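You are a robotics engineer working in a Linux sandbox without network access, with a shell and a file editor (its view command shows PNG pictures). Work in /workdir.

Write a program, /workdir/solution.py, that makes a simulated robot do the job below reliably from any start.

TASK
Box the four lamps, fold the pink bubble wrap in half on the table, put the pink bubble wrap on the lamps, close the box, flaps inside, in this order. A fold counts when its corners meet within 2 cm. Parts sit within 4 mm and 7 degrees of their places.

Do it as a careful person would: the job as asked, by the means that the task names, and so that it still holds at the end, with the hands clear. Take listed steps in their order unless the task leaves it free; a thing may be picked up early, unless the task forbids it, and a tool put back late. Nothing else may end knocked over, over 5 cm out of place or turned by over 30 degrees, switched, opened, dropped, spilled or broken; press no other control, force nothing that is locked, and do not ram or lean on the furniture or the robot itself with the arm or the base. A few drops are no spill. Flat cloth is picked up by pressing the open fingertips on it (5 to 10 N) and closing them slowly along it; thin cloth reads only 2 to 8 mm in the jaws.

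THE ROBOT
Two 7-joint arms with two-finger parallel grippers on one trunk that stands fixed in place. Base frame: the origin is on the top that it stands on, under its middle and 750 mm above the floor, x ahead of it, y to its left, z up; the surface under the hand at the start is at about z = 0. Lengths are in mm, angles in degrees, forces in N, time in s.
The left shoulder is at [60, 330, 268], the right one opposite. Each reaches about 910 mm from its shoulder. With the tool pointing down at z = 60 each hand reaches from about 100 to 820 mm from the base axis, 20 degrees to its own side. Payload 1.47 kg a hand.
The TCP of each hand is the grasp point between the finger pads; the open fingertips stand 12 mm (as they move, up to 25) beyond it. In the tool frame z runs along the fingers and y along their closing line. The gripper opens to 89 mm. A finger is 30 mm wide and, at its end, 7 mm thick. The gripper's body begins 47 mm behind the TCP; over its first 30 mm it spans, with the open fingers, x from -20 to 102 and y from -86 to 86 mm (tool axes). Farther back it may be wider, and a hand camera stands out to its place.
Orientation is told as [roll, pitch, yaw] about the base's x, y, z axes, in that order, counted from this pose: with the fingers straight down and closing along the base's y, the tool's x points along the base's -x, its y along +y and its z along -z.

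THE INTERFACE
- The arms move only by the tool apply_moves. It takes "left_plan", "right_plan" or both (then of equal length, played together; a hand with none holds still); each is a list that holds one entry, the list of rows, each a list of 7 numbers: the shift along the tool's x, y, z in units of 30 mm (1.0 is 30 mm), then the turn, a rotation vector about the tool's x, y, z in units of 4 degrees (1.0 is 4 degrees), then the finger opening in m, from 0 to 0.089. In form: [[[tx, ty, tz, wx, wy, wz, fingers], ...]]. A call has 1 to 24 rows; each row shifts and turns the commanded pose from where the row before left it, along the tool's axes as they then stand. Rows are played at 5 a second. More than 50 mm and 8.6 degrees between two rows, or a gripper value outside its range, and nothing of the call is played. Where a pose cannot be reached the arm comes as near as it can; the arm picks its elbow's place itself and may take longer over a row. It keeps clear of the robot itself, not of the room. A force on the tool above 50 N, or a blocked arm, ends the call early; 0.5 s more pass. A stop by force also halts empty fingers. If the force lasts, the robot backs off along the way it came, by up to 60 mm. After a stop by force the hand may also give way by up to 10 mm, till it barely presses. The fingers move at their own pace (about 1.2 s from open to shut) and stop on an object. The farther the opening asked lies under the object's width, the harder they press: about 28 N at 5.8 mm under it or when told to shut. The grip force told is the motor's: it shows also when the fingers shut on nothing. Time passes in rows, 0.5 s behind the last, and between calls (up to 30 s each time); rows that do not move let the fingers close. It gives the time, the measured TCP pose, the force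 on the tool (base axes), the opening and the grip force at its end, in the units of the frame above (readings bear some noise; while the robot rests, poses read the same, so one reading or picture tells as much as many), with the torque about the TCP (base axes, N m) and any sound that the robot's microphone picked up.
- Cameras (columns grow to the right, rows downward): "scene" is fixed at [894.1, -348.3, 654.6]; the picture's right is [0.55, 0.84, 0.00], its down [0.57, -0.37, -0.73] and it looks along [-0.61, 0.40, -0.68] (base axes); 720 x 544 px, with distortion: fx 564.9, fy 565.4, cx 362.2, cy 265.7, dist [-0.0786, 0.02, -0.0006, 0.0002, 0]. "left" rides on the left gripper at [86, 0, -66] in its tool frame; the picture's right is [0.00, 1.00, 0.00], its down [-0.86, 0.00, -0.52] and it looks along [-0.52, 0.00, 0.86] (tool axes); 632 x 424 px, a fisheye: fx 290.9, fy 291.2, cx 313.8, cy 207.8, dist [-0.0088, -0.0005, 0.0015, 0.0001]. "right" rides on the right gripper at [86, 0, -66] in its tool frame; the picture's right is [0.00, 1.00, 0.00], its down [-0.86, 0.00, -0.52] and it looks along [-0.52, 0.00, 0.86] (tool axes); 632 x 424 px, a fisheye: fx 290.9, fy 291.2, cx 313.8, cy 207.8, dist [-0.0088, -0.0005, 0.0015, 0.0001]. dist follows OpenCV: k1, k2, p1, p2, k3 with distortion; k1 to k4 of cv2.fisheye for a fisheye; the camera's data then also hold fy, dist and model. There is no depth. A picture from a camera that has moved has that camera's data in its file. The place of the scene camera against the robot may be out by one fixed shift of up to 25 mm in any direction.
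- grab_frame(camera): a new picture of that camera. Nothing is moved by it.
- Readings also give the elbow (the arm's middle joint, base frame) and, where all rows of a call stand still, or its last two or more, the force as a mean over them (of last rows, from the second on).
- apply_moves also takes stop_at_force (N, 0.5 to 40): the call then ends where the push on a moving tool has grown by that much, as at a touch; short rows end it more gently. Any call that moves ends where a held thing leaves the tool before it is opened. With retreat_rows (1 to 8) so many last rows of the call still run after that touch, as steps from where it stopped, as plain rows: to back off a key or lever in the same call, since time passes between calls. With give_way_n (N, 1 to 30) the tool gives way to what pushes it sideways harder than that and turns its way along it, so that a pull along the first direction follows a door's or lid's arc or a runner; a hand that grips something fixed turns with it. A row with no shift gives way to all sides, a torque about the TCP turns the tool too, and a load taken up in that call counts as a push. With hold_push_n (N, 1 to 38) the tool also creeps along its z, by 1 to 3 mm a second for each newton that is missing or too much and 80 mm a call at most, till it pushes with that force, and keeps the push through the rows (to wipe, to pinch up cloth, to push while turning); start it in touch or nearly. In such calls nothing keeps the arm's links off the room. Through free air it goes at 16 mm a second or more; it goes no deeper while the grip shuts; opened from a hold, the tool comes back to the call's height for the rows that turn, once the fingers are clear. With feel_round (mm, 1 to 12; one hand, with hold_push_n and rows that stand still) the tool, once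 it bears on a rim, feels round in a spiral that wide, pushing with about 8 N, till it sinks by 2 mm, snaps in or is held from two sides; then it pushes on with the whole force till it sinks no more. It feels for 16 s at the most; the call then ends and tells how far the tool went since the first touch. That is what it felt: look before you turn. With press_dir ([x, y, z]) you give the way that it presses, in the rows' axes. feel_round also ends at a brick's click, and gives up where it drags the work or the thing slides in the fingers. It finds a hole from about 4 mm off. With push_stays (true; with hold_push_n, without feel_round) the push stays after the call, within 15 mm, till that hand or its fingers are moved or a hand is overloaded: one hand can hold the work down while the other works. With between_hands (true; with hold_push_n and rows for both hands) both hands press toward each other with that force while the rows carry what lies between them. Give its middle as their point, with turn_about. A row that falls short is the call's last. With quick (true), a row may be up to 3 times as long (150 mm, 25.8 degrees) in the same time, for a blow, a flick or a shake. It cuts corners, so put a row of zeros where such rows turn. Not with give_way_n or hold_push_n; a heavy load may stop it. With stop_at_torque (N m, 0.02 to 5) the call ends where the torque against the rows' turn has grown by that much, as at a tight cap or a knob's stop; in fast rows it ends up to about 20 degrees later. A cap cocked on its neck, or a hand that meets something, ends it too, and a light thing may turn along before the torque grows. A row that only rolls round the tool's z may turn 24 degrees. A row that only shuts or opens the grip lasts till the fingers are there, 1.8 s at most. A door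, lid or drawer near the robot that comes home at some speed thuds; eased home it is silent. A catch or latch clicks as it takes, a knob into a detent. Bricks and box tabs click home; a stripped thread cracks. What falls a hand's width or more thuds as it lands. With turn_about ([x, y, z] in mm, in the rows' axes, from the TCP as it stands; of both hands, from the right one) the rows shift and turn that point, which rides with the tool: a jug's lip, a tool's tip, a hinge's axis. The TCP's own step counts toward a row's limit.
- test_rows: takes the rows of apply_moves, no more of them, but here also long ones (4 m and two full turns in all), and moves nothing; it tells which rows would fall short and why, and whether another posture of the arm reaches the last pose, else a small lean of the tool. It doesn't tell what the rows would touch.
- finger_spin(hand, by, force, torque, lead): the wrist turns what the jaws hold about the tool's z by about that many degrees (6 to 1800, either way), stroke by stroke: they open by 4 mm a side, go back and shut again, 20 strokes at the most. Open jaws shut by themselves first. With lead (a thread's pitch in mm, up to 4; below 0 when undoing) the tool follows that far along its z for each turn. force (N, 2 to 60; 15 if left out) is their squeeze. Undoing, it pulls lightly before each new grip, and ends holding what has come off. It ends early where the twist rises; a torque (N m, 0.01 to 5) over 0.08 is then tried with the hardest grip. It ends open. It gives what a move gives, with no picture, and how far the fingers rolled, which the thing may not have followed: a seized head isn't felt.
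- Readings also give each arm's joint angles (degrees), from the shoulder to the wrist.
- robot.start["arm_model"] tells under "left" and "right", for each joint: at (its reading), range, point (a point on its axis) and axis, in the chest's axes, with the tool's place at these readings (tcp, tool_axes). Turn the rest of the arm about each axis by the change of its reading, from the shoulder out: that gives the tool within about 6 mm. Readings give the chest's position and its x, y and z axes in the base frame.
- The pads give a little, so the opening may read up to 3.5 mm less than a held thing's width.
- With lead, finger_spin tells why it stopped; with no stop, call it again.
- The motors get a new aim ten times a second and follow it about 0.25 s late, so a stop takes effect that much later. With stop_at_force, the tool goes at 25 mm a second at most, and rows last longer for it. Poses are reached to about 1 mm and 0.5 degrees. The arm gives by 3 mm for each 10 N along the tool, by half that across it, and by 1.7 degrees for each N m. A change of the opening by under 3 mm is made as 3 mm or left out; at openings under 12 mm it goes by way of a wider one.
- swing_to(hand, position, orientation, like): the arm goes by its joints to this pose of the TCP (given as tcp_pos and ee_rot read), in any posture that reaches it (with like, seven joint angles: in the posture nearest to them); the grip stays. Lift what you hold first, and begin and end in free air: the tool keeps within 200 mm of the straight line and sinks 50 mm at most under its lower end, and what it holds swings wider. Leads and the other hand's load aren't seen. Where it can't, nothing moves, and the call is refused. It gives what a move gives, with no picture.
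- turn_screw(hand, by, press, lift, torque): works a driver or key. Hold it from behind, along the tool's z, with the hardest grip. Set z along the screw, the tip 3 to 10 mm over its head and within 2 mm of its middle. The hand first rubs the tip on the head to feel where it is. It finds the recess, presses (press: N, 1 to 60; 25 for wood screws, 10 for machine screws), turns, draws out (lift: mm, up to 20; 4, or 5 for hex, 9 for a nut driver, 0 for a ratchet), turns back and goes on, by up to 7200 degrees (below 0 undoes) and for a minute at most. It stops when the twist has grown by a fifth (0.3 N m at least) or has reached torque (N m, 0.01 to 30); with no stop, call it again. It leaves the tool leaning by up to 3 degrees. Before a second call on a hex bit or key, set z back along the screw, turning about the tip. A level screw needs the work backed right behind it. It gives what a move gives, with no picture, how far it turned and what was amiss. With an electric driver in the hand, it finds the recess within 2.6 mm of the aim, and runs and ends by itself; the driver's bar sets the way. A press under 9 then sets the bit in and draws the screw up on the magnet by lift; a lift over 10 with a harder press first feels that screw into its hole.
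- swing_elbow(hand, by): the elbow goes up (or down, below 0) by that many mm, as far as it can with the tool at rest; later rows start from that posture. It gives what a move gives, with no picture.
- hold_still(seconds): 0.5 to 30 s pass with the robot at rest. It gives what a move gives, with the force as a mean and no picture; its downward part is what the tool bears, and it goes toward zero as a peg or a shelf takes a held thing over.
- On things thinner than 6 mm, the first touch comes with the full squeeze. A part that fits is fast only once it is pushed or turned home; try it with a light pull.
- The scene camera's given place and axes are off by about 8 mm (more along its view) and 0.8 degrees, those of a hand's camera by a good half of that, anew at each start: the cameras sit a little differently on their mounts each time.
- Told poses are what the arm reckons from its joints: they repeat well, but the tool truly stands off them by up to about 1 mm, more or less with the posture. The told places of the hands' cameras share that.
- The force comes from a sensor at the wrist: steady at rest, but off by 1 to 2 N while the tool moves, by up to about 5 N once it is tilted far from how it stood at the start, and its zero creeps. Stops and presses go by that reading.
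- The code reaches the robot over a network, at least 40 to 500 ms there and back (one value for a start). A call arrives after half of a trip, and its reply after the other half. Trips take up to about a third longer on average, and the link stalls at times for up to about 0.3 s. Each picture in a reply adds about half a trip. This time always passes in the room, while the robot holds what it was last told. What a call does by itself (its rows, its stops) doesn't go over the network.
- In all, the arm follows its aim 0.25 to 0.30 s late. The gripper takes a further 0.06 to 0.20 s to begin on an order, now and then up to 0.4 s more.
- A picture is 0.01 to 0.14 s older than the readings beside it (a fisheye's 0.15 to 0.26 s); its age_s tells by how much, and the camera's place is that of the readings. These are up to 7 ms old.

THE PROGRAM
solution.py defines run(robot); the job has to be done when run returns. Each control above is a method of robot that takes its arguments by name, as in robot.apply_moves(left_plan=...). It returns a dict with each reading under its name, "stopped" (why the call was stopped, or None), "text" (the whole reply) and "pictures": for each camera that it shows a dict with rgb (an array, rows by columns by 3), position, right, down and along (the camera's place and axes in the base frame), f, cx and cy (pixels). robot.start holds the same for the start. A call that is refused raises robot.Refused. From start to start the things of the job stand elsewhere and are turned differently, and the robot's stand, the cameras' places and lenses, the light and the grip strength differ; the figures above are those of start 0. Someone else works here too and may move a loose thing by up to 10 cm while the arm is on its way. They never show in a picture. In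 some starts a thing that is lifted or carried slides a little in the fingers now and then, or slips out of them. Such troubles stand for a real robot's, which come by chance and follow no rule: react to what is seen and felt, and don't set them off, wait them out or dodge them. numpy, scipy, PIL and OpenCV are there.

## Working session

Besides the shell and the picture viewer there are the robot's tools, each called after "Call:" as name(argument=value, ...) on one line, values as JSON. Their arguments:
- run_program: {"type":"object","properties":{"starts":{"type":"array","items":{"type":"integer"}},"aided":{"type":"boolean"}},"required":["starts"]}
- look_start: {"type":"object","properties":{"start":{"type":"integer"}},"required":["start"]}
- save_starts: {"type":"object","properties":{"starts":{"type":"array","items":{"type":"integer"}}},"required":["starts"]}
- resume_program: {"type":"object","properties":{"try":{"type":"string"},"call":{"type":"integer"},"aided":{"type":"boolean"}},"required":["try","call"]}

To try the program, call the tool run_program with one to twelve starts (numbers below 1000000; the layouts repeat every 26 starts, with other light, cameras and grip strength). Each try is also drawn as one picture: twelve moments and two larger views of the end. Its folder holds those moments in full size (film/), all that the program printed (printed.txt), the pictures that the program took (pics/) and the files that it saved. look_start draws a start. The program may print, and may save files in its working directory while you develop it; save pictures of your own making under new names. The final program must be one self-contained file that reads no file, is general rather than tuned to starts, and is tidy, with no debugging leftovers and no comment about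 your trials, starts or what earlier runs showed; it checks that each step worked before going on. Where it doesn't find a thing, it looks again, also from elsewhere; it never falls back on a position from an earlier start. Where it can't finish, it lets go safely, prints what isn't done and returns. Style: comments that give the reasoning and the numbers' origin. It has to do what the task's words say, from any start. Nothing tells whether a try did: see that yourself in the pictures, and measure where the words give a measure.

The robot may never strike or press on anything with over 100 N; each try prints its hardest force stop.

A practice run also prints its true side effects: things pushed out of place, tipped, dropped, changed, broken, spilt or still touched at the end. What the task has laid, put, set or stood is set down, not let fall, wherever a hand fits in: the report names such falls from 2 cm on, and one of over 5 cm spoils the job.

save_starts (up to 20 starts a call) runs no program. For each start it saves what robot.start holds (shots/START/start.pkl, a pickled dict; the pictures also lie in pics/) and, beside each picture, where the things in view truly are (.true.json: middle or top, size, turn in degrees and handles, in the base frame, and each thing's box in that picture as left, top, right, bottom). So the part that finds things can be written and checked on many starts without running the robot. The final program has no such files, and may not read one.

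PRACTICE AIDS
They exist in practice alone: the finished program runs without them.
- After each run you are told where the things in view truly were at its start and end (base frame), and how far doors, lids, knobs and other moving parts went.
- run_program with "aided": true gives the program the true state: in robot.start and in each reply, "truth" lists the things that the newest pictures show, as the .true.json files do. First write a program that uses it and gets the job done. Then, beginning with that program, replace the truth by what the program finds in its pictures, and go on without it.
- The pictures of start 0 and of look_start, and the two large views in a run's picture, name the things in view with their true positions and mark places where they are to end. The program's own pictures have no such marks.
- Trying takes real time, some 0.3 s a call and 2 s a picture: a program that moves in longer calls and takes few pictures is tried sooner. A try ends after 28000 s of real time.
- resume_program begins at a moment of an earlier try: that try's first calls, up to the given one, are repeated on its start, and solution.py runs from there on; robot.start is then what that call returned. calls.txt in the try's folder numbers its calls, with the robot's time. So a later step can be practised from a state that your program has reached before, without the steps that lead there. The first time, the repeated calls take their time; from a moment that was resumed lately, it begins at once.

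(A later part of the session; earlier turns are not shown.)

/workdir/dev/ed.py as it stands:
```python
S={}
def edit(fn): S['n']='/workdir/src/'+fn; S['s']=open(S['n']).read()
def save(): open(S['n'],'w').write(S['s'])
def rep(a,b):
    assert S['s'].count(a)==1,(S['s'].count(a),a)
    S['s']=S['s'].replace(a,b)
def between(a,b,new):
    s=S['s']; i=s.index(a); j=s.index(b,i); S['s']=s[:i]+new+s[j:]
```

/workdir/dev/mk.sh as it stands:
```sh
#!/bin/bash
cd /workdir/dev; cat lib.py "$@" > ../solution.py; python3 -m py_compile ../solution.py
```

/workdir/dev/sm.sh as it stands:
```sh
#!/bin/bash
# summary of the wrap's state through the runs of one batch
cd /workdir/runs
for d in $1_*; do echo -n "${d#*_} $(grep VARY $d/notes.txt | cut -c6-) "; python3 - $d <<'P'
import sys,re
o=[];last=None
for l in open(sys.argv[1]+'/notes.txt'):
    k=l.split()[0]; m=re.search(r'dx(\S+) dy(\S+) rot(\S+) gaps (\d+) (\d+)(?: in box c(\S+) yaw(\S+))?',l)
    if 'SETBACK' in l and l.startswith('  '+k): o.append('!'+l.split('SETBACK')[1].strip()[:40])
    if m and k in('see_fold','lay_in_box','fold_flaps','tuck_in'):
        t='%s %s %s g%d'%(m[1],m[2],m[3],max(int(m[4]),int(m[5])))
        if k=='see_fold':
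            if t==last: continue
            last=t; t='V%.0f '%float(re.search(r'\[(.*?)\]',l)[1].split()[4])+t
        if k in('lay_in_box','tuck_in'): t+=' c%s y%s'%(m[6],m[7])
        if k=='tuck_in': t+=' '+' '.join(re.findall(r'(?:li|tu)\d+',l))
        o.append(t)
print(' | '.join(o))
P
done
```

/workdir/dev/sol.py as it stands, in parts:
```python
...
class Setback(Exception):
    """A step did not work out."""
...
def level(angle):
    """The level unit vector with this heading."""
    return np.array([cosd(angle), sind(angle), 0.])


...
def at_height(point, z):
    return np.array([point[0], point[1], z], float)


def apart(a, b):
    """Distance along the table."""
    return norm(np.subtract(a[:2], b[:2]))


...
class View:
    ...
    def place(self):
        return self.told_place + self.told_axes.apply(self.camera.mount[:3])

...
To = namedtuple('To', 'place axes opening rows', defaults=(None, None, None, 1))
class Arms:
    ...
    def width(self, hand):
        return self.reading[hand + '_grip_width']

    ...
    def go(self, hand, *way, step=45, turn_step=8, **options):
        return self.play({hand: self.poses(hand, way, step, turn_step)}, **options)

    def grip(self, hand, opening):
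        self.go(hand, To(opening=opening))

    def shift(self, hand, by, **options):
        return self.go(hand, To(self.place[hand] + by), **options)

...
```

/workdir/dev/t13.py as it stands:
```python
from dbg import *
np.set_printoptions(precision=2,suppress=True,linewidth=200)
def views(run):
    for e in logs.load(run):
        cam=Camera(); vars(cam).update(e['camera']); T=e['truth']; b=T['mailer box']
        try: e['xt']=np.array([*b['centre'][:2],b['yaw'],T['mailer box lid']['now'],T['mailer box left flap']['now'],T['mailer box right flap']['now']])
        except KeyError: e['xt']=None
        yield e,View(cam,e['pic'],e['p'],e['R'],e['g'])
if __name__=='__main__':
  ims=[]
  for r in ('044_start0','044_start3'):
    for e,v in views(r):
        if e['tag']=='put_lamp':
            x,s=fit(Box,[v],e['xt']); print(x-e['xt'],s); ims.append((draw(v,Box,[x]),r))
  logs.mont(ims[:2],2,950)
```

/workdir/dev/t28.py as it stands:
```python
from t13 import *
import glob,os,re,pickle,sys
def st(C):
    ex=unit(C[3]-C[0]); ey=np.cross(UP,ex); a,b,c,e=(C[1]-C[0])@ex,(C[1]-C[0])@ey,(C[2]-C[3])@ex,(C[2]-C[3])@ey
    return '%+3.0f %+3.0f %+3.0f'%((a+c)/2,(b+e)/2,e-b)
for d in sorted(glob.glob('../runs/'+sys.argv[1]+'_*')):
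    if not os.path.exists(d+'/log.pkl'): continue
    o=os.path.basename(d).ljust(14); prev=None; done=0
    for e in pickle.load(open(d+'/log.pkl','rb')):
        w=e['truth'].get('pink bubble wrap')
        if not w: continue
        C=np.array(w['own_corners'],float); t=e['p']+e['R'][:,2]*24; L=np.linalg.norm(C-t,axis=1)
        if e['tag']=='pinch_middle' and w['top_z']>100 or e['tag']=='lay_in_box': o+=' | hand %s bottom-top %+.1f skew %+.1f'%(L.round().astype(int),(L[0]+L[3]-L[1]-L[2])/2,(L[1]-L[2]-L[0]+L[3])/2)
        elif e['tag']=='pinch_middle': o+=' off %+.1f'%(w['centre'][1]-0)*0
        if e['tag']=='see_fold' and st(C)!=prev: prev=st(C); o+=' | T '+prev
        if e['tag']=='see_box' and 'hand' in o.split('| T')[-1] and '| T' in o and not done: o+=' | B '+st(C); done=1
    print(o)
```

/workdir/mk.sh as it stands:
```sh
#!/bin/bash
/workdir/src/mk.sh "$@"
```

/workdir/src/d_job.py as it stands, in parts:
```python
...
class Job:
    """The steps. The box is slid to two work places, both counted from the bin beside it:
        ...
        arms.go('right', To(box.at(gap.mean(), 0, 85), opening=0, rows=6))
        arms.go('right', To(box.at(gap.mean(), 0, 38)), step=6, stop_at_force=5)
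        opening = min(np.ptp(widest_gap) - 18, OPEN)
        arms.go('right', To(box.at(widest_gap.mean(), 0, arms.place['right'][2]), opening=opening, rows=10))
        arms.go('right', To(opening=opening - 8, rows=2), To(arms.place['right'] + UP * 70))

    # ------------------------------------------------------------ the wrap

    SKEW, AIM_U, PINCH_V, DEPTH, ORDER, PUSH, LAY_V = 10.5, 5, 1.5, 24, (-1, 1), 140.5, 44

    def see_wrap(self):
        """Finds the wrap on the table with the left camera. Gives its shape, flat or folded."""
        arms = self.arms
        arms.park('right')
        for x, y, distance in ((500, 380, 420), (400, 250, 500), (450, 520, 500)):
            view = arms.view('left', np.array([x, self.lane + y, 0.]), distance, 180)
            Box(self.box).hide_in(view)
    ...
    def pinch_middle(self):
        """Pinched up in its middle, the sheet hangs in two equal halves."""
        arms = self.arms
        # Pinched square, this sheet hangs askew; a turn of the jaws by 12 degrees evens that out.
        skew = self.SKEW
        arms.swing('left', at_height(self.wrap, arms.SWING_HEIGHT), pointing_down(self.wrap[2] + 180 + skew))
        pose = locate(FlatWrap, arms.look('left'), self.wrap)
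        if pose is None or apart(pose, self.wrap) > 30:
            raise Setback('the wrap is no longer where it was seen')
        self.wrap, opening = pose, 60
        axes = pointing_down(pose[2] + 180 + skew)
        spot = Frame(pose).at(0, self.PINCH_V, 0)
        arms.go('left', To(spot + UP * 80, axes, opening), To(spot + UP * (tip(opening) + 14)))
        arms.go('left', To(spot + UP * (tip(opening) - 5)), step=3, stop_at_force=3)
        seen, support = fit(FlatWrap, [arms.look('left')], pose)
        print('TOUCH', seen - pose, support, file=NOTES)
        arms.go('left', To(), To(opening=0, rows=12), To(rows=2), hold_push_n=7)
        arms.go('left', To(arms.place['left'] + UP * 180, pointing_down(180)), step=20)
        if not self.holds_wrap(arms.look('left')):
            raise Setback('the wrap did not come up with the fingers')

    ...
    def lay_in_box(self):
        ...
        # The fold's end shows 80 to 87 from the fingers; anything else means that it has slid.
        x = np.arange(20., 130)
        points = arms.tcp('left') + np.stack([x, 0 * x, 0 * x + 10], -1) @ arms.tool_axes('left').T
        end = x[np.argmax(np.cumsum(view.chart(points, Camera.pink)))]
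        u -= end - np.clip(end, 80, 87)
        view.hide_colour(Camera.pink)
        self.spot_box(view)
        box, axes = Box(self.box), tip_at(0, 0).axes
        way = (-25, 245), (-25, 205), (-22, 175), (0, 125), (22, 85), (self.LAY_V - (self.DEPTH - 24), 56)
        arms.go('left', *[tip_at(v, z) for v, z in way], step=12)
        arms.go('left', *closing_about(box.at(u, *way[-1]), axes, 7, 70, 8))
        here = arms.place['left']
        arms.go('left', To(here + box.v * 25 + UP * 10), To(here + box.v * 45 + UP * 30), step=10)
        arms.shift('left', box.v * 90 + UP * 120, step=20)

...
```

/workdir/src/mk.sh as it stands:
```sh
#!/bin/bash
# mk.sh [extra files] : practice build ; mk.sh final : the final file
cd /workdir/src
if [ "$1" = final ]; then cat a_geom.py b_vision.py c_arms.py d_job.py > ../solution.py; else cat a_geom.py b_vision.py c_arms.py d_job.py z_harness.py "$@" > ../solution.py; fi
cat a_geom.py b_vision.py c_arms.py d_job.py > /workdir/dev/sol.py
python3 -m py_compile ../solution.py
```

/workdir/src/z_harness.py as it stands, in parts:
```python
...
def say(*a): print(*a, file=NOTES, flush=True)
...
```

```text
truly, parts that move: mailer box tuck flap turns from 90 (shut) to 0 (open) degrees: 68 at the start, 42.1 to 87.3 on the way, 87.3 at the end; mailer box right flap turns from 0 (shut) to 180 (open) degrees: 152.1 at the start, -0 to 152.5 on the way, 1 at the end; mailer box lid turns from 0 (shut) to 180 (open) degrees: 180.9 at the start, 0.2 to 185.5 on the way, 0.2 at the end; mailer box left flap turns from 0 (shut) to 180 (open) degrees: 180.1 at the start, -0 to 180.7 on the way, 1 at the end; parcel scale tare button slides from 0 (shut) to 2 (open) mm: -0 at the start, -0 to -0 on the way, -0 at the end
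Done.
END wrap top57 dx+2 dy+2 rot+27 gaps 13 21 in box c(4,-8) yaw-4

start 494: the program ran to its end; ended at 522 s after 289 calls; force stops 0; side effects: none; picture: runs/052_start494/film.png
truly, at the start (base frame, mm): mailer box middle [399.0, -199.0, 30.0], turned -13.0 degrees; long wrapped lamp middle [286.0, 256.0, 21.0], turned -87.0 degrees; short wrapped lamp middle [324.0, 176.0, 21.0], turned -92.0 degrees; long wrapped lamp middle [296.0, 108.0, 21.0], turned -88.0 degrees; long wrapped lamp middle [316.0, -1.0, 21.0], turned -100.0 degrees; pink bubble wrap middle [540.0, 115.0, 2.0], its own corners [[458.0, 270.0, 2.0], [458.0, -40.0, 3.0], [622.0, -40.0, 2.0], [622.0, 270.0, 2.0]], 100% lying open; table top [350.0, 50.0, 0.0], turned -90.0 degrees; lamps top [399.0, -199.0, 45.0], turned -13.0 degrees; mailer box lid middle [440.0, -23.0, 60.0], turned to 180.9 degrees (shut 0.0, open 180.0); mailer box right flap middle [529.0, -226.0, 76.0], turned to 152.1 degrees (shut 0.0, open 180.0); mailer box tuck flap middle [460.0, 68.0, 74.0], turned to 68.0 degrees (shut 90.0, open 0.0); mailer box left flap middle [266.0, -165.0, 58.0], turned to 180.1 degrees (shut 0.0, open 180.0); white weighing tray middle [295.0, 358.0, 13.0], turned -90.0 degrees; marker pen middle [460.0, 470.0, 9.0], turned -70.0 degrees; green pass sticker middle [350.0, 459.0, 1.0], turned -70.0 degrees; green pass sticker middle [300.0, 455.0, 1.0], turned -80.0 degrees
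truly, at the end (base frame, mm): mailer box middle [479.0, -79.0, 30.0], turned 0.0 degrees; long wrapped lamp middle [551.0, -81.0, 24.0], turned 2.0 degrees; short wrapped lamp middle [460.0, -82.0, 24.0], turned -3.0 degrees; long wrapped lamp middle [507.0, -80.0, 24.0], turned -1.0 degrees; long wrapped lamp middle [408.0, -81.0, 24.0], turned 4.0 degrees; pink bubble wrap middle [483.0, -89.0, 48.0], its own corners [[403.0, -151.0, 38.0], [402.0, -163.0, 37.0], [566.0, -153.0, 50.0], [567.0, -162.0, 45.0]], 49% lying open; table top [350.0, 50.0, 0.0], turned -90.0 degrees; lamps top [479.0, -79.0, 45.0], turned 0.0 degrees; mailer box left flap middle [417.0, -77.0, 59.0], turned to 1.0 degrees (shut 0.0, open 180.0); mailer box lid middle [479.0, -77.0, 62.0], turned to 0.4 degrees (shut 0.0, open 180.0); mailer box right flap middle [542.0, -77.0, 59.0], turned to 1.0 degrees (shut 0.0, open 180.0); mailer box tuck flap middle [478.0, -166.0, 47.0], turned to 87.5 degrees (shut 90.0, open 0.0); parcel scale tare button middle [237.0, 591.0, 19.0], slid to -0.0 (shut 0.0, open 2.0); parcel scale middle [345.0, 665.0, 9.0], turned -90.0 degrees; green pass sticker middle [250.0, 451.0, 1.0], turned -90.0 degrees; green pass sticker middle [300.0, 455.0, 1.0], turned -80.0 degrees
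truly, parts that move: mailer box lid turns from 0 (shut) to 180 (open) degrees: 180.9 at the start, 0.1 to 186.3 on the way, 0.4 at the end; mailer box right flap turns from 0 (shut) to 180 (open) degrees: 152.1 at the start, -0 to 152.5 on the way, 1 at the end; mailer box tuck flap turns from 90 (shut) to 0 (open) degrees: 68 at the start, 0 to 87.5 on the way, 87.5 at the end; mailer box left flap turns from 0 (shut) to 180 (open) degrees: 180.1 at the start, -0 to 180.8 on the way, 1 at the end; parcel scale tare button slides from 0 (shut) to 2 (open) mm: -0 at the start, -0 to -0 on the way, -0 at the end
Done.
END wrap top57 dx-0 dy-2 rot+20 gaps 12 10 in box c(4,-10) yaw-3

start 521: the program ran to its end; ended at 532 s after 288 calls; force stops 0; side effects: none; picture: runs/052_start521/film.png
truly, at the start (base frame, mm): mailer box middle [389.0, -263.0, 30.0], turned -8.0 degrees; long wrapped lamp middle [263.0, 154.0, 21.0], turned -87.0 degrees; short wrapped lamp middle [336.0, 76.0, 21.0], turned -94.0 degrees; long wrapped lamp middle [262.0, 11.0, 21.0], turned -88.0 degrees; long wrapped lamp middle [237.0, -84.0, 21.0], turned -83.0 degrees; pink bubble wrap middle [540.0, 15.0, 2.0], its own corners [[458.0, 170.0, 2.0], [457.0, -140.0, 3.0], [622.0, -140.0, 2.0], [623.0, 170.0, 2.0]], 100% lying open; table top [350.0, -50.0, 0.0], turned -90.0 degrees; lamps top [389.0, -263.0, 45.0], turned -8.0 degrees; mailer box right flap middle [521.0, -279.0, 76.0], turned to 152.1 degrees (shut 0.0, open 180.0); mailer box tuck flap middle [428.0, 8.0, 74.0], turned to 68.0 degrees (shut 90.0, open 0.0); mailer box lid middle [415.0, -85.0, 60.0], turned to 180.9 degrees (shut 0.0, open 180.0); mailer box left flap middle [254.0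, -241.0, 58.0], turned to 180.1 degrees (shut 0.0, open 180.0); white weighing tray middle [295.0, 258.0, 13.0], turned -90.0 degrees; marker pen middle [460.0, 370.0, 9.0], turned -70.0 degrees; green pass sticker middle [350.0, 358.0, 1.0], turned -70.0 degrees; green pass sticker middle [300.0, 355.0, 1.0], turned -80.0 degrees
truly, at the end (base frame, mm): mailer box middle [480.0, -179.0, 30.0], turned -1.0 degrees; long wrapped lamp middle [551.0, -181.0, 24.0], turned -1.0 degrees; short wrapped lamp middle [461.0, -181.0, 24.0], turned -3.0 degrees; long wrapped lamp middle [508.0, -181.0, 24.0], turned -4.0 degrees; long wrapped lamp middle [408.0, -175.0, 24.0], turned 3.0 degrees; pink bubble wrap middle [478.0, -188.0, 49.0], its own corners [[401.0, -255.0, 35.0], [399.0, -262.0, 36.0], [562.0, -245.0, 50.0], [565.0, -258.0, 45.0]], 50% lying open; table top [350.0, -50.0, 0.0], turned -90.0 degrees; lamps top [480.0, -179.0, 45.0], turned -1.0 degrees; mailer box left flap middle [417.0, -176.0, 59.0], turned to 1.0 degrees (shut 0.0, open 180.0); mailer box lid middle [480.0, -177.0, 63.0], turned to 0.7 degrees (shut 0.0, open 180.0); mailer box right flap middle [542.0, -178.0, 59.0], turned to 1.0 degrees (shut 0.0, open 180.0); mailer box tuck flap middle [478.0, -266.0, 48.0], turned to 87.8 degrees (shut 90.0, open 0.0); parcel scale tare button middle [238.0, 491.0, 19.0], slid to -0.0 (shut 0.0, open 2.0); parcel scale middle [345.0, 565.0, 9.0], turned -90.0 degrees; green pass sticker middle [250.0, 351.0, 1.0], turned -90.0 degrees; green pass sticker middle [300.0, 355.0, 1.0], turned -80.0 degrees
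truly, parts that move: mailer box right flap turns from 0 (shut) to 180 (open) degrees: 152.1 at the start, -0 to 152.6 on the way, 1 at the end; mailer box tuck flap turns from 90 (shut) to 0 (open) degrees: 68 at the start, 0.4 to 87.8 on the way, 87.8 at the end; mailer box lid turns from 0 (shut) to 180 (open) degrees: 180.9 at the start, 0.1 to 186.2 on the way, 0.7 at the end; mailer box left flap turns from 0 (shut) to 180 (open) degrees: 180.1 at the start, -0 to 180.6 on the way, 1 at the end; parcel scale tare button slides from 0 (shut) to 2 (open) mm: -0 at the start, -0 to -0 on the way, -0 at the end; print key slides from 0 (shut) to 3 (open) mm: -0 at the start, -0 to -0 on the way, -0 at the end
Done.
END wrap top57 dx-2 dy+2 rot+19 gaps 7 14 in box c(-1,-9) yaw0 (

start 548: the program ran to its end; ended at 545 s after 283 calls; force stops 0; side effects: none; picture: runs/052_start548/film.png
truly, at the start (base frame, mm): mailer box middle [512.0, -207.0, 30.0], turned -43.0 degrees; long wrapped lamp middle [342.0, 256.0, 21.0], turned -93.0 degrees; short wrapped lamp middle [299.0, 182.0, 21.0], turned -95.0 degrees; long wrapped lamp middle [258.0, 113.0, 21.0], turned -86.0 degrees; long wrapped lamp middle [370.0, 35.0, 21.0], turned -82.0 degrees; pink bubble wrap middle [540.0, 115.0, 2.0], its own corners [[458.0, 270.0, 2.0], [458.0, -40.0, 3.0], [622.0, -40.0, 2.0], [623.0, 270.0, 2.0]], 100% lying open; table top [350.0, 50.0, 0.0], turned -90.0 degrees; lamps top [512.0, -207.0, 45.0], turned -43.0 degrees; mailer box left flap middle [414.0, -112.0, 58.0], turned to 180.1 degrees (shut 0.0, open 180.0); mailer box lid middle [635.0, -76.0, 60.0], turned to 180.9 degrees (shut 0.0, open 180.0); marker pen middle [460.0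, 470.0, 9.0], turned -70.0 degrees; packing card middle [580.0, 520.0, 1.0], turned -2.0 degrees; mailer box right flap middle [611.0, -296.0, 76.0], turned to 152.1 degrees (shut 0.0, open 180.0); mailer box tuck flap middle [699.0, -7.0, 74.0], turned to 68.0 degrees (shut 90.0, open 0.0); rubber stamp middle [710.0, 530.0, 39.0], turned -80.0 degrees; print key middle [613.0, 638.0, 65.0], slid to -0.0 (shut 0.0, open 3.0)
truly, at the end (base frame, mm): mailer box middle [479.0, -76.0, 30.0], turned -1.0 degrees; long wrapped lamp middle [551.0, -78.0, 24.0], turned 0.0 degrees; short wrapped lamp middle [461.0, -80.0, 24.0], turned -4.0 degrees; long wrapped lamp middle [508.0, -78.0, 24.0], turned -3.0 degrees; long wrapped lamp middle [407.0, -74.0, 24.0], turned 3.0 degrees; pink bubble wrap middle [481.0, -77.0, 49.0], its own corners [[402.0, -141.0, 41.0], [399.0, -152.0, 44.0], [563.0, -137.0, 50.0], [566.0, -150.0, 45.0]], 50% lying open; table top [350.0, 50.0, 0.0], turned -90.0 degrees; lamps top [479.0, -76.0, 45.0], turned -1.0 degrees; mailer box left flap middle [416.0, -73.0, 59.0], turned to 1.0 degrees (shut 0.0, open 180.0); mailer box lid middle [479.0, -74.0, 62.0], turned to 0.5 degrees (shut 0.0, open 180.0); mailer box right flap middle [542.0, -75.0, 59.0], turned to 1.0 degrees (shut 0.0, open 180.0); parcel scale tare button middle [238.0, 591.0, 19.0], slid to -0.0 (shut 0.0, open 2.0); parcel scale middle [345.0, 665.0, 9.0], turned -90.0 degrees; green pass sticker middle [250.0, 451.0, 1.0], turned -90.0 degrees; green pass sticker middle [300.0, 455.0, 1.0], turned -80.0 degrees; sticker sheet middle [300.0, 455.0, 0.0], turned -86.0 degrees
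truly, parts that move: mailer box left flap turns from 0 (shut) to 180 (open) degrees: 180.1 at the start, -0 to 180.6 on the way, 1 at the end; mailer box lid turns from 0 (shut) to 180 (open) degrees: 180.9 at the start, 0.3 to 186.7 on the way, 0.5 at the end; mailer box right flap turns from 0 (shut) to 180 (open) degrees: 152.1 at the start, -0 to 152.6 on the way, 1 at the end; mailer box tuck flap turns from 90 (shut) to 0 (open) degrees: 68 at the start, 8.7 to 87.7 on the way, 87.6 at the end; print key slides from 0 (shut) to 3 (open) mm: -0 at the start, -0 to -0 on the way, -0 at the end; parcel scale tare button slides from 0 (shut) to 2 (open) mm: -0 at the start, -0 to -0 on the way, -0 at the end
Done.
END wrap top57 dx-2 dy+0 rot+23 gaps 12 14 in box c(2,0) yaw-2 (

start 575: the program ran to its end; ended at 540 s after 303 calls; force stops 0; side effects: none; picture: runs/052_start575/film.png
truly, at the start (base frame, mm): mailer box middle [251.0, -189.0, 30.0], turned -74.0 degrees; long wrapped lamp middle [271.0, 253.0, 21.0], turned 85.0 degrees; short wrapped lamp middle [384.0, 180.0, 21.0], turned -91.0 degrees; long wrapped lamp middle [309.0, 111.0, 21.0], turned -95.0 degrees; long wrapped lamp middle [367.0, 4.0, 21.0], turned -78.0 degrees; pink bubble wrap middle [537.0, 158.0, 2.0], its own corners [[455.0, 313.0, 2.0], [455.0, 3.0, 3.0], [619.0, 3.0, 2.0], [620.0, 313.0, 2.0]], 100% lying open; table top [350.0, 50.0, 0.0], turned -90.0 degrees; lamps top [251.0, -189.0, 45.0], turned -74.0 degrees; mailer box tuck flap middle [513.0, -112.0, 75.0], turned to 68.0 degrees (shut 90.0, open 0.0); mailer box lid middle [424.0, -139.0, 61.0], turned to 180.4 degrees (shut 0.0, open 180.0); mailer box left flap middle [215.0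, -56.0, 58.0], turned to 180.1 degrees (shut 0.0, open 180.0); mailer box right flap middle [290.0, -316.0, 76.0], turned to 152.0 degrees (shut 0.0, open 180.0); white weighing tray middle [295.0, 358.0, 13.0], turned -90.0 degrees; marker pen middle [460.0, 470.0, 9.0], turned -70.0 degrees; green pass sticker middle [350.0, 458.0, 1.0], turned -70.0 degrees; green pass sticker middle [300.0, 455.0, 1.0], turned -80.0 degrees
truly, at the end (base frame, mm): mailer box middle [481.0, -77.0, 30.0], turned -1.0 degrees; long wrapped lamp middle [553.0, -80.0, 24.0], turned -179.0 degrees; short wrapped lamp middle [461.0, -79.0, 24.0], turned -4.0 degrees; long wrapped lamp middle [510.0, -78.0, 24.0], turned -4.0 degrees; long wrapped lamp middle [409.0, -77.0, 24.0], turned 2.0 degrees; pink bubble wrap middle [485.0, -76.0, 49.0], its own corners [[407.0, -137.0, 42.0], [405.0, -158.0, 44.0], [569.0, -138.0, 49.0], [572.0, -140.0, 44.0]], 51% lying open; table top [350.0, 50.0, 0.0], turned -90.0 degrees; lamps top [481.0, -77.0, 45.0], turned -1.0 degrees; mailer box left flap middle [418.0, -73.0, 59.0], turned to 1.0 degrees (shut 0.0, open 180.0); mailer box lid middle [481.0, -75.0, 63.0], turned to 0.8 degrees (shut 0.0, open 180.0); mailer box right flap middle [544.0, -76.0, 59.0], turned to 1.0 degrees (shut 0.0, open 180.0); mailer box tuck flap middle [479.0, -163.0, 48.0], turned to 87.9 degrees (shut 90.0, open 0.0); parcel scale tare button middle [238.0, 591.0, 19.0], slid to -0.0 (shut 0.0, open 2.0); parcel scale middle [345.0, 665.0, 9.0], turned -90.0 degrees; green pass sticker middle [250.0, 451.0, 1.0], turned -90.0 degrees; green pass sticker middle [300.0, 455.0, 1.0], turned -80.0 degrees
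truly, parts that move: mailer box tuck flap turns from 90 (shut) to 0 (open) degrees: 68 at the start, 2.7 to 87.9 on the way, 87.9 at the end; mailer box lid turns from 0 (shut) to 180 (open) degrees: 180.4 at the start, 0.2 to 186.1 on the way, 0.8 at the end; mailer box left flap turns from 0 (shut) to 180 (open) degrees: 180.1 at the start, -0 to 180.6 on the way, 1 at the end; mailer box right flap turns from 0 (shut) to 180 (open) degrees: 152 at the start, -0 to 152.6 on the way, 1 at the end; parcel scale tare button slides from 0 (shut) to 2 (open) mm: -0 at the start, -0 to -0 on the way, -0 at the end; print key slides from 0 (shut) to 3 (open) mm: -0 at the start, -0 to -0 on the way, -0 at the end
Done.
END wrap top57 dx-2 dy-10 rot+22 gaps 21 6 in box c(3,1) yaw0 (-

start 602: the program ran to its end; ended at 639 s after 290 calls; force stops 0; side effects: none; picture: runs/052_start602/film.png
truly, at the start (base frame, mm): mailer box middle [282.0, -86.0, 30.0], turned -22.0 degrees; long wrapped lamp middle [284.0, 358.0, 21.0], turned -83.0 degrees; short wrapped lamp middle [318.0, 277.0, 21.0], turned -91.0 degrees; long wrapped lamp middle [310.0, 210.0, 21.0], turned -88.0 degrees; long wrapped lamp middle [323.0, 114.0, 21.0], turned -65.0 degrees; pink bubble wrap middle [540.0, 215.0, 2.0], its own corners [[458.0, 370.0, 2.0], [458.0, 60.0, 3.0], [623.0, 60.0, 2.0], [623.0, 370.0, 2.0]], 100% lying open; table top [350.0, 150.0, 0.0], turned -90.0 degrees; lamps top [282.0, -86.0, 45.0], turned -22.0 degrees; mailer box right flap middle [407.0, -133.0, 76.0], turned to 152.1 degrees (shut 0.0, open 180.0); mailer box lid middle [349.0, 81.0, 60.0], turned to 180.9 degrees (shut 0.0, open 180.0); mailer box tuck flap middle [383.0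, 168.0, 74.0], turned to 68.0 degrees (shut 90.0, open 0.0); white weighing tray middle [295.0, 458.0, 13.0], turned -90.0 degrees; green pass sticker middle [350.0, 558.0, 1.0], turned -70.0 degrees; green pass sticker middle [300.0, 555.0, 1.0], turned -80.0 degrees; sticker sheet middle [300.0, 555.0, 0.0], turned -86.0 degrees; green pass sticker middle [250.0, 551.0, 1.0], turned -90.0 degrees
truly, at the end (base frame, mm): mailer box middle [481.0, 25.0, 30.0], turned -1.0 degrees; long wrapped lamp middle [553.0, 23.0, 24.0], turned 0.0 degrees; short wrapped lamp middle [461.0, 22.0, 24.0], turned -4.0 degrees; long wrapped lamp middle [510.0, 23.0, 24.0], turned -4.0 degrees; long wrapped lamp middle [409.0, 28.0, 24.0], turned 2.0 degrees; pink bubble wrap middle [478.0, 14.0, 49.0], its own corners [[398.0, -50.0, 36.0], [395.0, -57.0, 36.0], [559.0, -48.0, 49.0], [562.0, -60.0, 40.0]], 50% lying open; table top [350.0, 150.0, 0.0], turned -90.0 degrees; lamps top [481.0, 25.0, 45.0], turned -1.0 degrees; mailer box left flap middle [418.0, 29.0, 59.0], turned to 1.0 degrees (shut 0.0, open 180.0); mailer box lid middle [481.0, 27.0, 62.0], turned to 0.3 degrees (shut 0.0, open 180.0); mailer box right flap middle [544.0, 27.0, 59.0], turned to 1.0 degrees (shut 0.0, open 180.0); parcel scale tare button middle [238.0, 691.0, 19.0], slid to -0.0 (shut 0.0, open 2.0); green pass sticker middle [250.0, 551.0, 1.0], turned -90.0 degrees; green pass sticker middle [300.0, 555.0, 1.0], turned -80.0 degrees; sticker sheet middle [300.0, 555.0, 0.0], turned -86.0 degrees; green pass sticker middle [350.0, 558.0, 1.0], turned -70.0 degrees
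truly, parts that move: mailer box right flap turns from 0 (shut) to 180 (open) degrees: 152.1 at the start, -0 to 152.7 on the way, 1 at the end; mailer box lid turns from 0 (shut) to 180 (open) degrees: 180.9 at the start, 0.2 to 186.9 on the way, 0.3 at the end; mailer box tuck flap turns from 90 (shut) to 0 (open) degrees: 68 at the start, 3.7 to 87.5 on the way, 87.5 at the end; parcel scale tare button slides from 0 (shut) to 2 (open) mm: -0 at the start, -0 to -0 on the way, -0 at the end; mailer box left flap turns from 0 (shut) to 180 (open) degrees: 180.1 at the start, -0 to 180.7 on the way, 1 at the end
Done.
END wrap top57 dx-2 dy+2 rot+18 gaps 8 15 in box c(-2,-11) yaw-2
```

```bash
cd /workdir/dev; ./sm.sh 052; python3 t28.py 052; grep -h TOUCH ../runs/052_*/notes.txt; grep -h -o "high [0-9]*" ../runs/052_*/notes.txt | sort | uniq -c; grep -h lamp_offset ../runs/052_*/notes.txt | awk '{printf "%s ", $NF}'; grep -E "raise_lid|see_box|lower_lid|tuck_in" ../runs/052_start305/notes.txt | tail -6 | cut -c1-250
```

```text
start305 10.0 29.0 -1 V138 -10 -10 +3 g16 | -6 -7 +12 g15 c(4,-6) y-2 | -5 +0 +17 g13 | -2 -3 +22 g15 c(3,0) y0 li1 tu88
start332 10.0 29.0 -1 V136 -4 -7 +10 g13 | -4 +1 +14 g11 c(4,-6) y-2 | -2 +6 +19 g17 | -3 +2 +19 g14 c(4,0) y0 li0 tu87
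start359 12.0 24.0 -1 V135 -15 -3 +0 g17 | -7 -5 +8 g12 c(4,-6) y-1 | -4 -3 +16 g12 | -2 -8 +21 g19 c(4,-1) y-2 li0 tu87
start386 10.0 29.0 1 V137 -11 -10 +3 g17 | -9 -5 +10 g14 c(2,-5) y-3 | +1 +2 +24 g15 | +0 -3 +22 g15 c(5,-5) y-2 li0 tu88
start413 12.0 24.0 -1 V137 -15 -12 +0 g20 | -6 +1 +12 g11 c(4,2) y0 | -3 +7 +18 g18 | -0 +4 +24 g18 c(2,7) y0 li0 tu87
start440 12.0 29.0 1 V133 -24 +4 -9 g26 | -10 -4 +5 g13 c(3,-11) y0 | -6 +0 +12 g11 | -5 -4 +14 g13 c(4,-9) y-2 li0 tu88
start467 10.0 29.0 1 V132 -8 +7 +10 g16 | -8 +2 +11 g13 c(3,-8) y-3 | +3 +6 +28 g21 | +2 +2 +27 g21 c(4,-8) y-4 li0 tu87
start494 10.0 29.0 1 V138 -11 -8 +2 g15 | -6 -6 +11 g13 c(4,-8) y-2 | -0 +2 +21 g14 | -0 -2 +20 g12 c(4,-10) y-3 li0 tu88
start521 10.0 29.0 -1 V131 -2 +4 +14 g13 | -1 -3 +16 g11 c(5,-14) y-2 | -3 +4 +19 g16 | -2 +2 +19 g14 c(-1,-9) y0 li1 tu88
start548 12.0 29.0 -1 V137 -9 -10 +5 g16 | -10 -6 +11 g15 c(2,-7) y-2 | -3 +2 +21 g15 | -2 +0 +23 g14 c(2,0) y-2 li0 tu88
start575 12.0 29.0 -1 V138 -15 -10 +1 g19 | -9 -12 +7 g19 c(3,-6) y0 | -2 -6 +17 g15 | -2 -10 +22 g21 c(3,1) y0 li1 tu88
start602 10.0 29.0 -1 V131 -7 +6 +9 g14 | -4 +1 +16 g12 c(5,-15) y-3 | -4 +5 +18 g17 | -2 +2 +18 g15 c(-2,-11) y-2 li0 tu88
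052_start305   | hand [145 155 150 153] bottom-top -3.2 skew +6.4 | T -10 -10  +3 | hand [135 140 137 148] bottom-top +3.3 skew +8.0 | B  -7  -7 +12
052_start332   | hand [147 152 148 154] bottom-top +0.6 skew +6.0 | T  -5  -7 +10 | hand [134 138 135 149] bottom-top +4.8 skew +8.2 | B  -5  +1 +15
052_start359   | hand [145 157 151 155] bottom-top -4.0 skew +7.4 | T -16  -3  +0 | hand [138 146 142 151] bottom-top +0.6 skew +8.6 | B  -8  -5  +8
052_start386   | hand [146 155 150 152] bottom-top -3.2 skew +5.9 | T -11 -11  +3 | hand [136 141 137 148] bottom-top +2.9 skew +8.4 | B -10  -6 +10
052_start413   | hand [147 157 149 154] bottom-top -2.9 skew +7.3 | T -16 -12  +0 | hand [132 137 129 143] bottom-top +4.3 skew +10.0 | B  -7  +1 +14
052_start440   | hand [147 159 151 154] bottom-top -4.3 skew +7.6 | T -24  +5  -9 | hand [139 145 141 154] bottom-top +3.6 skew +9.7 | B -11  -5  +5
052_start467   | hand [147 153 147 154] bottom-top +0.5 skew +6.5 | T  -8  +8 +10 | hand [141 144 138 153] bottom-top +5.7 skew +8.5 | B  -9  +2 +12
052_start494   | hand [146 154 151 156] bottom-top -1.7 skew +6.1 | T -11  -9  +2 | hand [136 140 138 149] bottom-top +3.4 skew +8.0 | B  -7  -5 +12
052_start521   | hand [147 152 146 153] bottom-top +0.9 skew +6.2 | T  -3  +4 +15 | hand [139 142 138 150] bottom-top +4.5 skew +8.0 | B  -1  -3 +17
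052_start548   | hand [147 155 149 154] bottom-top -1.3 skew +6.7 | T -10 -11  +5 | hand [131 136 133 146] bottom-top +4.0 skew +9.3 | B -10  -6 +11
052_start575   | hand [145 153 150 155] bottom-top -1.5 skew +6.7 | T -16 -11  +1 | hand [132 139 137 149] bottom-top +2.1 skew +9.6 | B  -9 -13  +7
052_start602   | hand [146 153 149 153] bottom-top -1.6 skew +5.4 | T  -7  +6  +9 | hand [143 146 142 155] bottom-top +4.9 skew +8.4 | B  -4  +1 +17
TOUCH [ 1.2 -0.5 -0.2] 0.975609756097561
TOUCH [ 1.3 -0.1 -0. ] 0.972972972972973
TOUCH [ 1.3 -0.7 -0. ] 1.0
TOUCH [ 0.8  0.2 -0. ] 1.0
TOUCH [ 0.4  0.  -0.1] 0.9393939393939394
TOUCH [ 1.4 -0.8 -0. ] 1.0
TOUCH [ 1.  -0.5 -0. ] 1.0
TOUCH [ 1.  -0.8 -0.1] 0.95
TOUCH [1.2 0.4 0. ] 0.5185185185185185
TOUCH [ 2.1 -0.4  0. ] 0.8181818181818182
TOUCH [ 1.5 -0.9 -0.1] 0.9736842105263158
TOUCH [ 0.4 -0.6  0. ] 0.9444444444444444
      1 high 10
      1 high 12
      3 high 14
      4 high 15
      4 high 16
      1 high 17
     33 high 4
      1 high 5
1.9 1.0 1.2 1.3 2.3 0.5 1.5 1.5 1.2 0.3 0.4 1.8 1.8 1.0 0.3 2.4 2.1 0.2 1.3 1.6 2.3 -1.1 1.4 0.8 1.9 -0.2 0.7 2.1 1.8 1.7 1.0 2.3 1.3 -0.1 0.2 1.6 1.2 0.6 0.2 0.6 0.8 1.2 0.1 1.4 2.0 1.2 1.0 1.4     see_box 248-252 t482 [478.6 -81.4  -2.6 191.5 194.6 153. ] boxerr [0.6 0.6 0.4] le40 li192 ri153 tu68 170(71,-1,24) 134(-17,-1,24) 171(29,-1,24) 158(-72,0,24)
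    see_box 260-264 t512 [478.6 -81.1  -2.5 192.1 194.6 153. ] boxerr [ 0.6  0.9 -0.5] le40 li192 ri34 tu68 170(71,-2,24) 134(-17,-1,24) 171(29,0,24) 158(-72,0,24)
    raise_lid 265-270 t534  wrap top76 dx-4 dy+1 rot+18 gaps 10 13 in box c(2,0) yaw0 (-72,-68,40) (-76,-77,42) (87,-57,50) (92,-67,45) boxerr [-5.4  1.9  3.5] le41 li168 ri35 tu68
    see_box 270-275 t543 [484.9 -82.2  -5.6 167.3 194.6 153. ] boxerr [0.9 0.8 0.4] le41 li168 ri35 tu68 170(71,-1,24) 134(-17,-1,24) 171(29,0,24) 158(-72,0,24)
  lower_lid 264-283 t568  wrap top60 dx-2 dy-2 rot+18 gaps 12 10 in box c(2,0) yaw0 (-73,-68,41) (-76,-79,44) (87,-60,50) (91,-67,45) boxerr [0.9 0.8 0.4] le3 li36 ri3 tu68
  tuck_in 283-294 t650  wrap top57 dx-2 dy-3 rot+22 gaps 15 11 in box c(3,0) yaw0 (-72,-65,41) (-75,-80,44) (87,-59,50) (91,-67,45) boxerr [ 0.9 -2.2  0.4] le1 li1 ri1 tu88
```

```bash
cd /workdir/src; cat > /tmp/e.py <<'E'
from ed import *
edit('d_job.py')
rep("SKEW, AIM_U, PINCH_V, DEPTH, ORDER, PUSH, LAY_V = 10.5, 5, 1.5, 24, (-1, 1), 140.5, 44","SKEW, AIM_U, PINCH_V, DEPTH, ORDER, PUSH = 9.5, 3, 0, 29, (-1, 1), 140.5")
rep("""        print('TOUCH', seen - pose, support, file=NOTES)
""","""        if support < .35 or apart(seen, pose) > 5:
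            raise Setback('the wrap is no longer where it was seen')
""")
rep("(self.LAY_V - (self.DEPTH - 24), 56)","(np.interp(self.wrap[4], (132, 136), (45, 39)), 56)")
save()
E
PYTHONPATH=../dev python3 /tmp/e.py
cat > ../x/v3.py <<'E'
def vary(robot):
    rng = np.random.default_rng(int(abs(robot.start['left_tcp_pos'][0])*10+abs(robot.start['right_tcp_pos'][1])*10+robot.start['pictures']['scene']['f']*100))
    Job.SKEW, Job.PUSH = float(rng.choice([8, 9.5])), float(rng.choice([0, 140.5])); fake = rng.integers(6); say('VARY', Job.SKEW, Job.PUSH, 'fake', fake)
    def off():
        return level(rng.uniform(0, 360))[:2] * rng.uniform(15, 60)
    def once(name, nth, before):
        f, count = getattr(Job, name), [0]
        def g(job, *a, **k):
            count[0] += 1
            if count[0] == nth: a = before(job, *a) or a; say('FAKE', name)
            return f(job, *a, **k)
        setattr(Job, name, g)
    def stale_lamp(job, hand, lamp):
        lamp = lamp.copy(); lamp[:2] += off(); return hand, lamp
    def stale_wrap(job, *a): job.wrap = job.wrap.copy(); job.wrap[:2] += off()
    def stale_box(job, *a): job.box = job.box.copy(); job.box[:2] += off()
    def offcentre(job, hand, lamp, u):
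        arms = job.arms; w = arms.opening[hand]; arms.grip(hand, arms.width(hand) + 14); arms.shift(hand, level(lamp[2]) * rng.choice([-30, 28, 12, -12])); arms.go(hand, To(opening=w, rows=6), To())
    def drop(job, hand, lamp, u):
        arms = job.arms; here = at_height(arms.place[hand], 120); arms.go(hand, To(here, rows=3), To(here + (at_height(job.box, 120) - here) * rng.uniform(0, .45))); arms.grip(hand, arms.width(hand) + 10)
    if fake == 0: once('pick_lamp', rng.integers(1, 5), stale_lamp); once('pinch_middle', 1, stale_wrap)
    if fake == 1: once('put_lamp', rng.integers(1, 5), stale_box); once('take_by_fold', 1, stale_wrap)
    if fake == 2: once('drag_box', 1, stale_box); once('lay_in_box', 1, stale_box)
    if fake == 3: once('put_lamp', rng.integers(1, 5), offcentre)
    if fake == 4: once('put_lamp', rng.integers(1, 5), drop)
E
./mk.sh ../x/v3.py
```

```text
(no output)
```

Call:
run_program(starts=[629,656,683,710,737,764,791,818,845,872,899,926], aided=true)

```text
start 629: the program ran to its end; ended at 682 s after 316 calls; force stops 0; side effects: none; picture: runs/053_start629/film.png
truly, at the start (base frame, mm): mailer box middle [246.0, -240.0, 30.0], turned -73.0 degrees; long wrapped lamp middle [273.0, 157.0, 21.0], turned -92.0 degrees; short wrapped lamp middle [307.0, 85.0, 21.0], turned -92.0 degrees; long wrapped lamp middle [315.0, 11.0, 21.0], turned -91.0 degrees; long wrapped lamp middle [236.0, -65.0, 21.0], turned -85.0 degrees; pink bubble wrap middle [540.0, 15.0, 2.0], its own corners [[458.0, 170.0, 2.0], [457.0, -140.0, 3.0], [622.0, -140.0, 2.0], [623.0, 170.0, 2.0]], 100% lying open; table top [350.0, -50.0, 0.0], turned -90.0 degrees; lamps top [246.0, -240.0, 45.0], turned -73.0 degrees; mailer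 box lid middle [418.0, -187.0, 61.0], turned to 180.4 degrees (shut 0.0, open 180.0); mailer box tuck flap middle [507.0, -160.0, 75.0], turned to 68.0 degrees (shut 90.0, open 0.0); mailer box right flap middle [287.0, -366.0, 76.0], turned to 152.0 degrees (shut 0.0, open 180.0); mailer box left flap middle [208.0, -108.0, 58.0], turned to 180.1 degrees (shut 0.0, open 180.0); white weighing tray middle [295.0, 258.0, 13.0], turned -90.0 degrees; green pass sticker middle [350.0, 358.0, 1.0], turned -70.0 degrees; green pass sticker middle [300.0, 355.0, 1.0], turned -80.0 degrees; sticker sheet middle [300.0, 355.0, 0.0], turned -86.0 degrees
truly, at the end (base frame, mm): mailer box middle [481.0, -177.0, 30.0], turned 0.0 degrees; long wrapped lamp middle [552.0, -178.0, 24.0], turned 2.0 degrees; short wrapped lamp middle [462.0, -181.0, 24.0], turned -2.0 degrees; long wrapped lamp middle [509.0, -178.0, 24.0], turned -2.0 degrees; long wrapped lamp middle [409.0, -176.0, 24.0], turned 3.0 degrees; pink bubble wrap middle [483.0, -184.0, 49.0], its own corners [[405.0, -255.0, 39.0], [403.0, -257.0, 44.0], [567.0, -238.0, 50.0], [570.0, -260.0, 45.0]], 50% lying open; table top [350.0, -50.0, 0.0], turned -90.0 degrees; lamps top [481.0, -177.0, 45.0], turned 0.0 degrees; mailer box left flap middle [418.0, -174.0, 59.0], turned to 1.0 degrees (shut 0.0, open 180.0); mailer box lid middle [481.0, -175.0, 62.0], turned to 0.3 degrees (shut 0.0, open 180.0); mailer box right flap middle [544.0, -175.0, 59.0], turned to 1.0 degrees (shut 0.0, open 180.0); parcel scale tare button middle [238.0, 491.0, 19.0], slid to -0.0 (shut 0.0, open 2.0); parcel scale middle [345.0, 565.0, 9.0], turned -90.0 degrees; green pass sticker middle [250.0, 351.0, 1.0], turned -90.0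 degrees; green pass sticker middle [300.0, 355.0, 1.0], turned -80.0 degrees; sticker sheet middle [300.0, 355.0, 0.0], turned -86.0 degrees
truly, parts that move: mailer box lid turns from 0 (shut) to 180 (open) degrees: 180.4 at the start, 0.3 to 186.2 on the way, 0.3 at the end; mailer box tuck flap turns from 90 (shut) to 0 (open) degrees: 68 at the start, 36 to 87.4 on the way, 87.4 at the end; mailer box right flap turns from 0 (shut) to 180 (open) degrees: 152 at the start, -0 to 152.7 on the way, 1 at the end; mailer box left flap turns from 0 (shut) to 180 (open) degrees: 180.1 at the start, -0 to 180.7 on the way, 1 at the end; parcel scale tare button slides from 0 (shut) to 2 (open) mm: -0 at the start, -0 to -0 on the way, -0 at the end; print key slides from 0 (shut) to 3 (open) mm: -0 at the start, -0 to -0 on the way, -0 at the end
Done.
END wrap top57 dx-2 dy+10 rot+23 gaps 6 23 in box c(2,-7) yaw-1

start 656: the program ran to its end; ended at 428 s after 230 calls; force stops 0; side effects: none; picture: runs/053_start656/film.png
truly, at the start (base frame, mm): mailer box middle [287.0, -130.0, 30.0], turned -87.0 degrees; long wrapped lamp middle [317.0, 308.0, 21.0], turned -89.0 degrees; short wrapped lamp middle [278.0, 231.0, 21.0], turned -91.0 degrees; long wrapped lamp middle [316.0, 160.0, 21.0], turned -85.0 degrees; long wrapped lamp middle [346.0, 66.0, 21.0], turned -69.0 degrees; pink bubble wrap middle [540.0, 165.0, 2.0], its own corners [[458.0, 320.0, 2.0], [458.0, 10.0, 3.0], [622.0, 10.0, 2.0], [623.0, 320.0, 2.0]], 100% lying open; table top [350.0, 100.0, 0.0], turned -90.0 degrees; lamps top [287.0, -130.0, 45.0], turned -87.0 degrees; mailer box lid middle [467.0, -121.0, 60.0], turned to 180.9 degrees (shut 0.0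, open 180.0); parcel scale tare button middle [238.0, 641.0, 19.0], slid to -0.0 (shut 0.0, open 2.0); mailer box left flap middle [283.0, 7.0, 58.0], turned to 180.1 degrees (shut 0.0, open 180.0); parcel scale middle [345.0, 715.0, 9.0], turned -90.0 degrees; mailer box tuck flap middle [560.0, -116.0, 74.0], turned to 68.0 degrees (shut 90.0, open 0.0); mailer box right flap middle [296.0, -262.0, 76.0], turned to 152.1 degrees (shut 0.0, open 180.0); green pass sticker middle [300.0, 505.0, 1.0], turned -80.0 degrees; green pass sticker middle [250.0, 501.0, 1.0], turned -90.0 degrees
truly, at the end (base frame, mm): mailer box middle [500.0, -174.0, 30.0], turned -90.0 degrees; long wrapped lamp middle [321.0, 307.0, 21.0], turned -79.0 degrees; short wrapped lamp middle [278.0, 231.0, 21.0], turned -91.0 degrees; long wrapped lamp middle [316.0, 160.0, 21.0], turned -85.0 degrees; long wrapped lamp middle [346.0, 66.0, 21.0], turned -69.0 degrees; pink bubble wrap middle [540.0, 165.0, 2.0], its own corners [[458.0, 320.0, 2.0], [458.0, 10.0, 3.0], [622.0, 10.0, 2.0], [623.0, 320.0, 2.0]], 100% lying open; table top [350.0, 100.0, 0.0], turned -90.0 degrees; lamps top [500.0, -174.0, 45.0], turned -90.0 degrees; white weighing tray middle [295.0, 408.0, 13.0], turned -90.0 degrees; green pass sticker middle [300.0, 505.0, 1.0], turned -80.0 degrees; sticker sheet middle [300.0, 505.0, 0.0], turned -86.0 degrees; green pass sticker middle [350.0, 508.0, 1.0], turned -70.0 degrees; green pass sticker middle [250.0, 501.0, 1.0], turned -90.0 degrees; parcel scale tare button middle [238.0, 641.0, 19.0], slid to -0.0 (shut 0.0, open 2.0); marker pen middle [460.0, 520.0, 9.0], turned -70.0 degrees; parcel scale middle [345.0, 715.0, 9.0], turned -90.0 degrees
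truly, parts that move: mailer box lid turns from 0 (shut) to 180 (open) degrees: 180.9 at the start, 180.9 to 181.1 on the way, 181.1 at the end; parcel scale tare button slides from 0 (shut) to 2 (open) mm: -0 at the start, -0 to -0 on the way, -0 at the end; mailer box left flap turns from 0 (shut) to 180 (open) degrees: 180.1 at the start, 180.1 to 180.2 on the way, 180.2 at the end; mailer box tuck flap turns from 90 (shut) to 0 (open) degrees: 68 at the start, 68 to 68 on the way, 68 at the end; mailer box right flap turns from 0 (shut) to 180 (open) degrees: 152.1 at the start, 152.1 to 152.1 on the way, 152.1 at the end
Could not box the four lamps: the box is not to be seen under the lamp
Could not box the four lamps: the box is not to be seen under the lamp
Could not box the four lamps: the box is not to be seen under the lamp
Could not box the four lamps: the box is not to be seen under the lamp
Could not box the four lamps: the box is not to be seen under the lamp
Could not box the four lamps: the box is not to be seen under the lamp
Could not box the four lamps: the box is not to be seen under the lamp
Not done: box the four lamps; fold the wrap in half; put the wrap on the lamps; close the box
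END wrap top3 dx-0 dy-310 rot+0 gaps 310 310

start 683: the program ran to its end; ended at 573 s after 311 calls; force stops 0; side effects: none; picture: runs/053_start683/film.png
truly, at the start (base frame, mm): mailer box middle [328.0, -61.0, 30.0], turned -14.0 degrees; long wrapped lamp middle [340.0, 361.0, 21.0], turned -89.0 degrees; short wrapped lamp middle [361.0, 277.0, 21.0], turned -94.0 degrees; long wrapped lamp middle [310.0, 210.0, 21.0], turned -88.0 degrees; long wrapped lamp middle [216.0, 98.0, 21.0], turned 87.0 degrees; pink bubble wrap middle [540.0, 215.0, 2.0], its own corners [[458.0, 370.0, 2.0], [458.0, 60.0, 3.0], [623.0, 60.0, 2.0], [623.0, 370.0, 2.0]], 100% lying open; table top [350.0, 150.0, 0.0], turned -90.0 degrees; lamps top [328.0, -61.0, 45.0], turned -14.0 degrees; mailer box right flap middle [458.0, -91.0, 76.0], turned to 152.1 degrees (shut 0.0, open 180.0); mailer box tuck flap middle [394.0, 204.0, 74.0], turned to 68.0 degrees (shut 90.0, open 0.0); mailer box lid middle [372.0, 113.0, 60.0], turned to 180.9 degrees (shut 0.0, open 180.0); white weighing tray middle [295.0, 458.0, 13.0], turned -90.0 degrees; mailer box left flap middle [196.0, -26.0, 58.0], turned to 180.1 degrees (shut 0.0, open 180.0); green pass sticker middle [350.0, 558.0, 1.0], turned -70.0 degrees; green pass sticker middle [300.0, 555.0, 1.0], turned -80.0 degrees; sticker sheet middle [300.0, 555.0, 0.0], turned -86.0 degrees
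truly, at the end (base frame, mm): mailer box middle [480.0, 25.0, 30.0], turned -1.0 degrees; long wrapped lamp middle [552.0, 21.0, 24.0], turned -1.0 degrees; short wrapped lamp middle [462.0, 22.0, 24.0], turned -3.0 degrees; long wrapped lamp middle [509.0, 22.0, 24.0], turned -4.0 degrees; long wrapped lamp middle [409.0, 25.0, 24.0], turned -179.0 degrees; pink bubble wrap middle [473.0, 27.0, 49.0], its own corners [[385.0, -33.0, 42.0], [389.0, -41.0, 46.0], [554.0, -39.0, 50.0], [548.0, -54.0, 45.0]], 49% lying open; table top [350.0, 150.0, 0.0], turned -90.0 degrees; lamps top [480.0, 25.0, 45.0], turned -1.0 degrees; mailer box left flap middle [418.0, 28.0, 59.0], turned to 1.0 degrees (shut 0.0, open 180.0); mailer box lid middle [480.0, 27.0, 62.0], turned to 0.2 degrees (shut 0.0, open 180.0); mailer box right flap middle [543.0, 26.0, 59.0], turned to 1.0 degrees (shut 0.0, open 180.0); parcel scale tare button middle [238.0, 691.0, 19.0], slid to -0.0 (shut 0.0, open 2.0); green pass sticker middle [250.0, 551.0, 1.0], turned -90.0 degrees; green pass sticker middle [300.0, 555.0, 1.0], turned -80.0 degrees; sticker sheet middle [300.0, 555.0, 0.0], turned -86.0 degrees; green pass sticker middle [350.0, 558.0, 1.0], turned -70.0 degrees
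truly, parts that move: mailer box right flap turns from 0 (shut) to 180 (open) degrees: 152.1 at the start, -0 to 152.7 on the way, 1 at the end; mailer box tuck flap turns from 90 (shut) to 0 (open) degrees: 68 at the start, 0.1 to 87.3 on the way, 87.3 at the end; mailer box lid turns from 0 (shut) to 180 (open) degrees: 180.9 at the start, 0.1 to 186.2 on the way, 0.2 at the end; mailer box left flap turns from 0 (shut) to 180 (open) degrees: 180.1 at the start, -0 to 180.6 on the way, 1 at the end; parcel scale tare button slides from 0 (shut) to 2 (open) mm: -0 at the start, -0 to -0 on the way, -0 at the end
Could not box the four lamps: the lamp is not in the fingers
Done.
END wrap top57 dx+4 dy+4 rot+22 gaps 10 17 in box c(-7,1) yaw-6

start 710: the program ran to its end; ended at 722 s after 333 calls; force stops 0; side effects: none; picture: runs/053_start710/film.png
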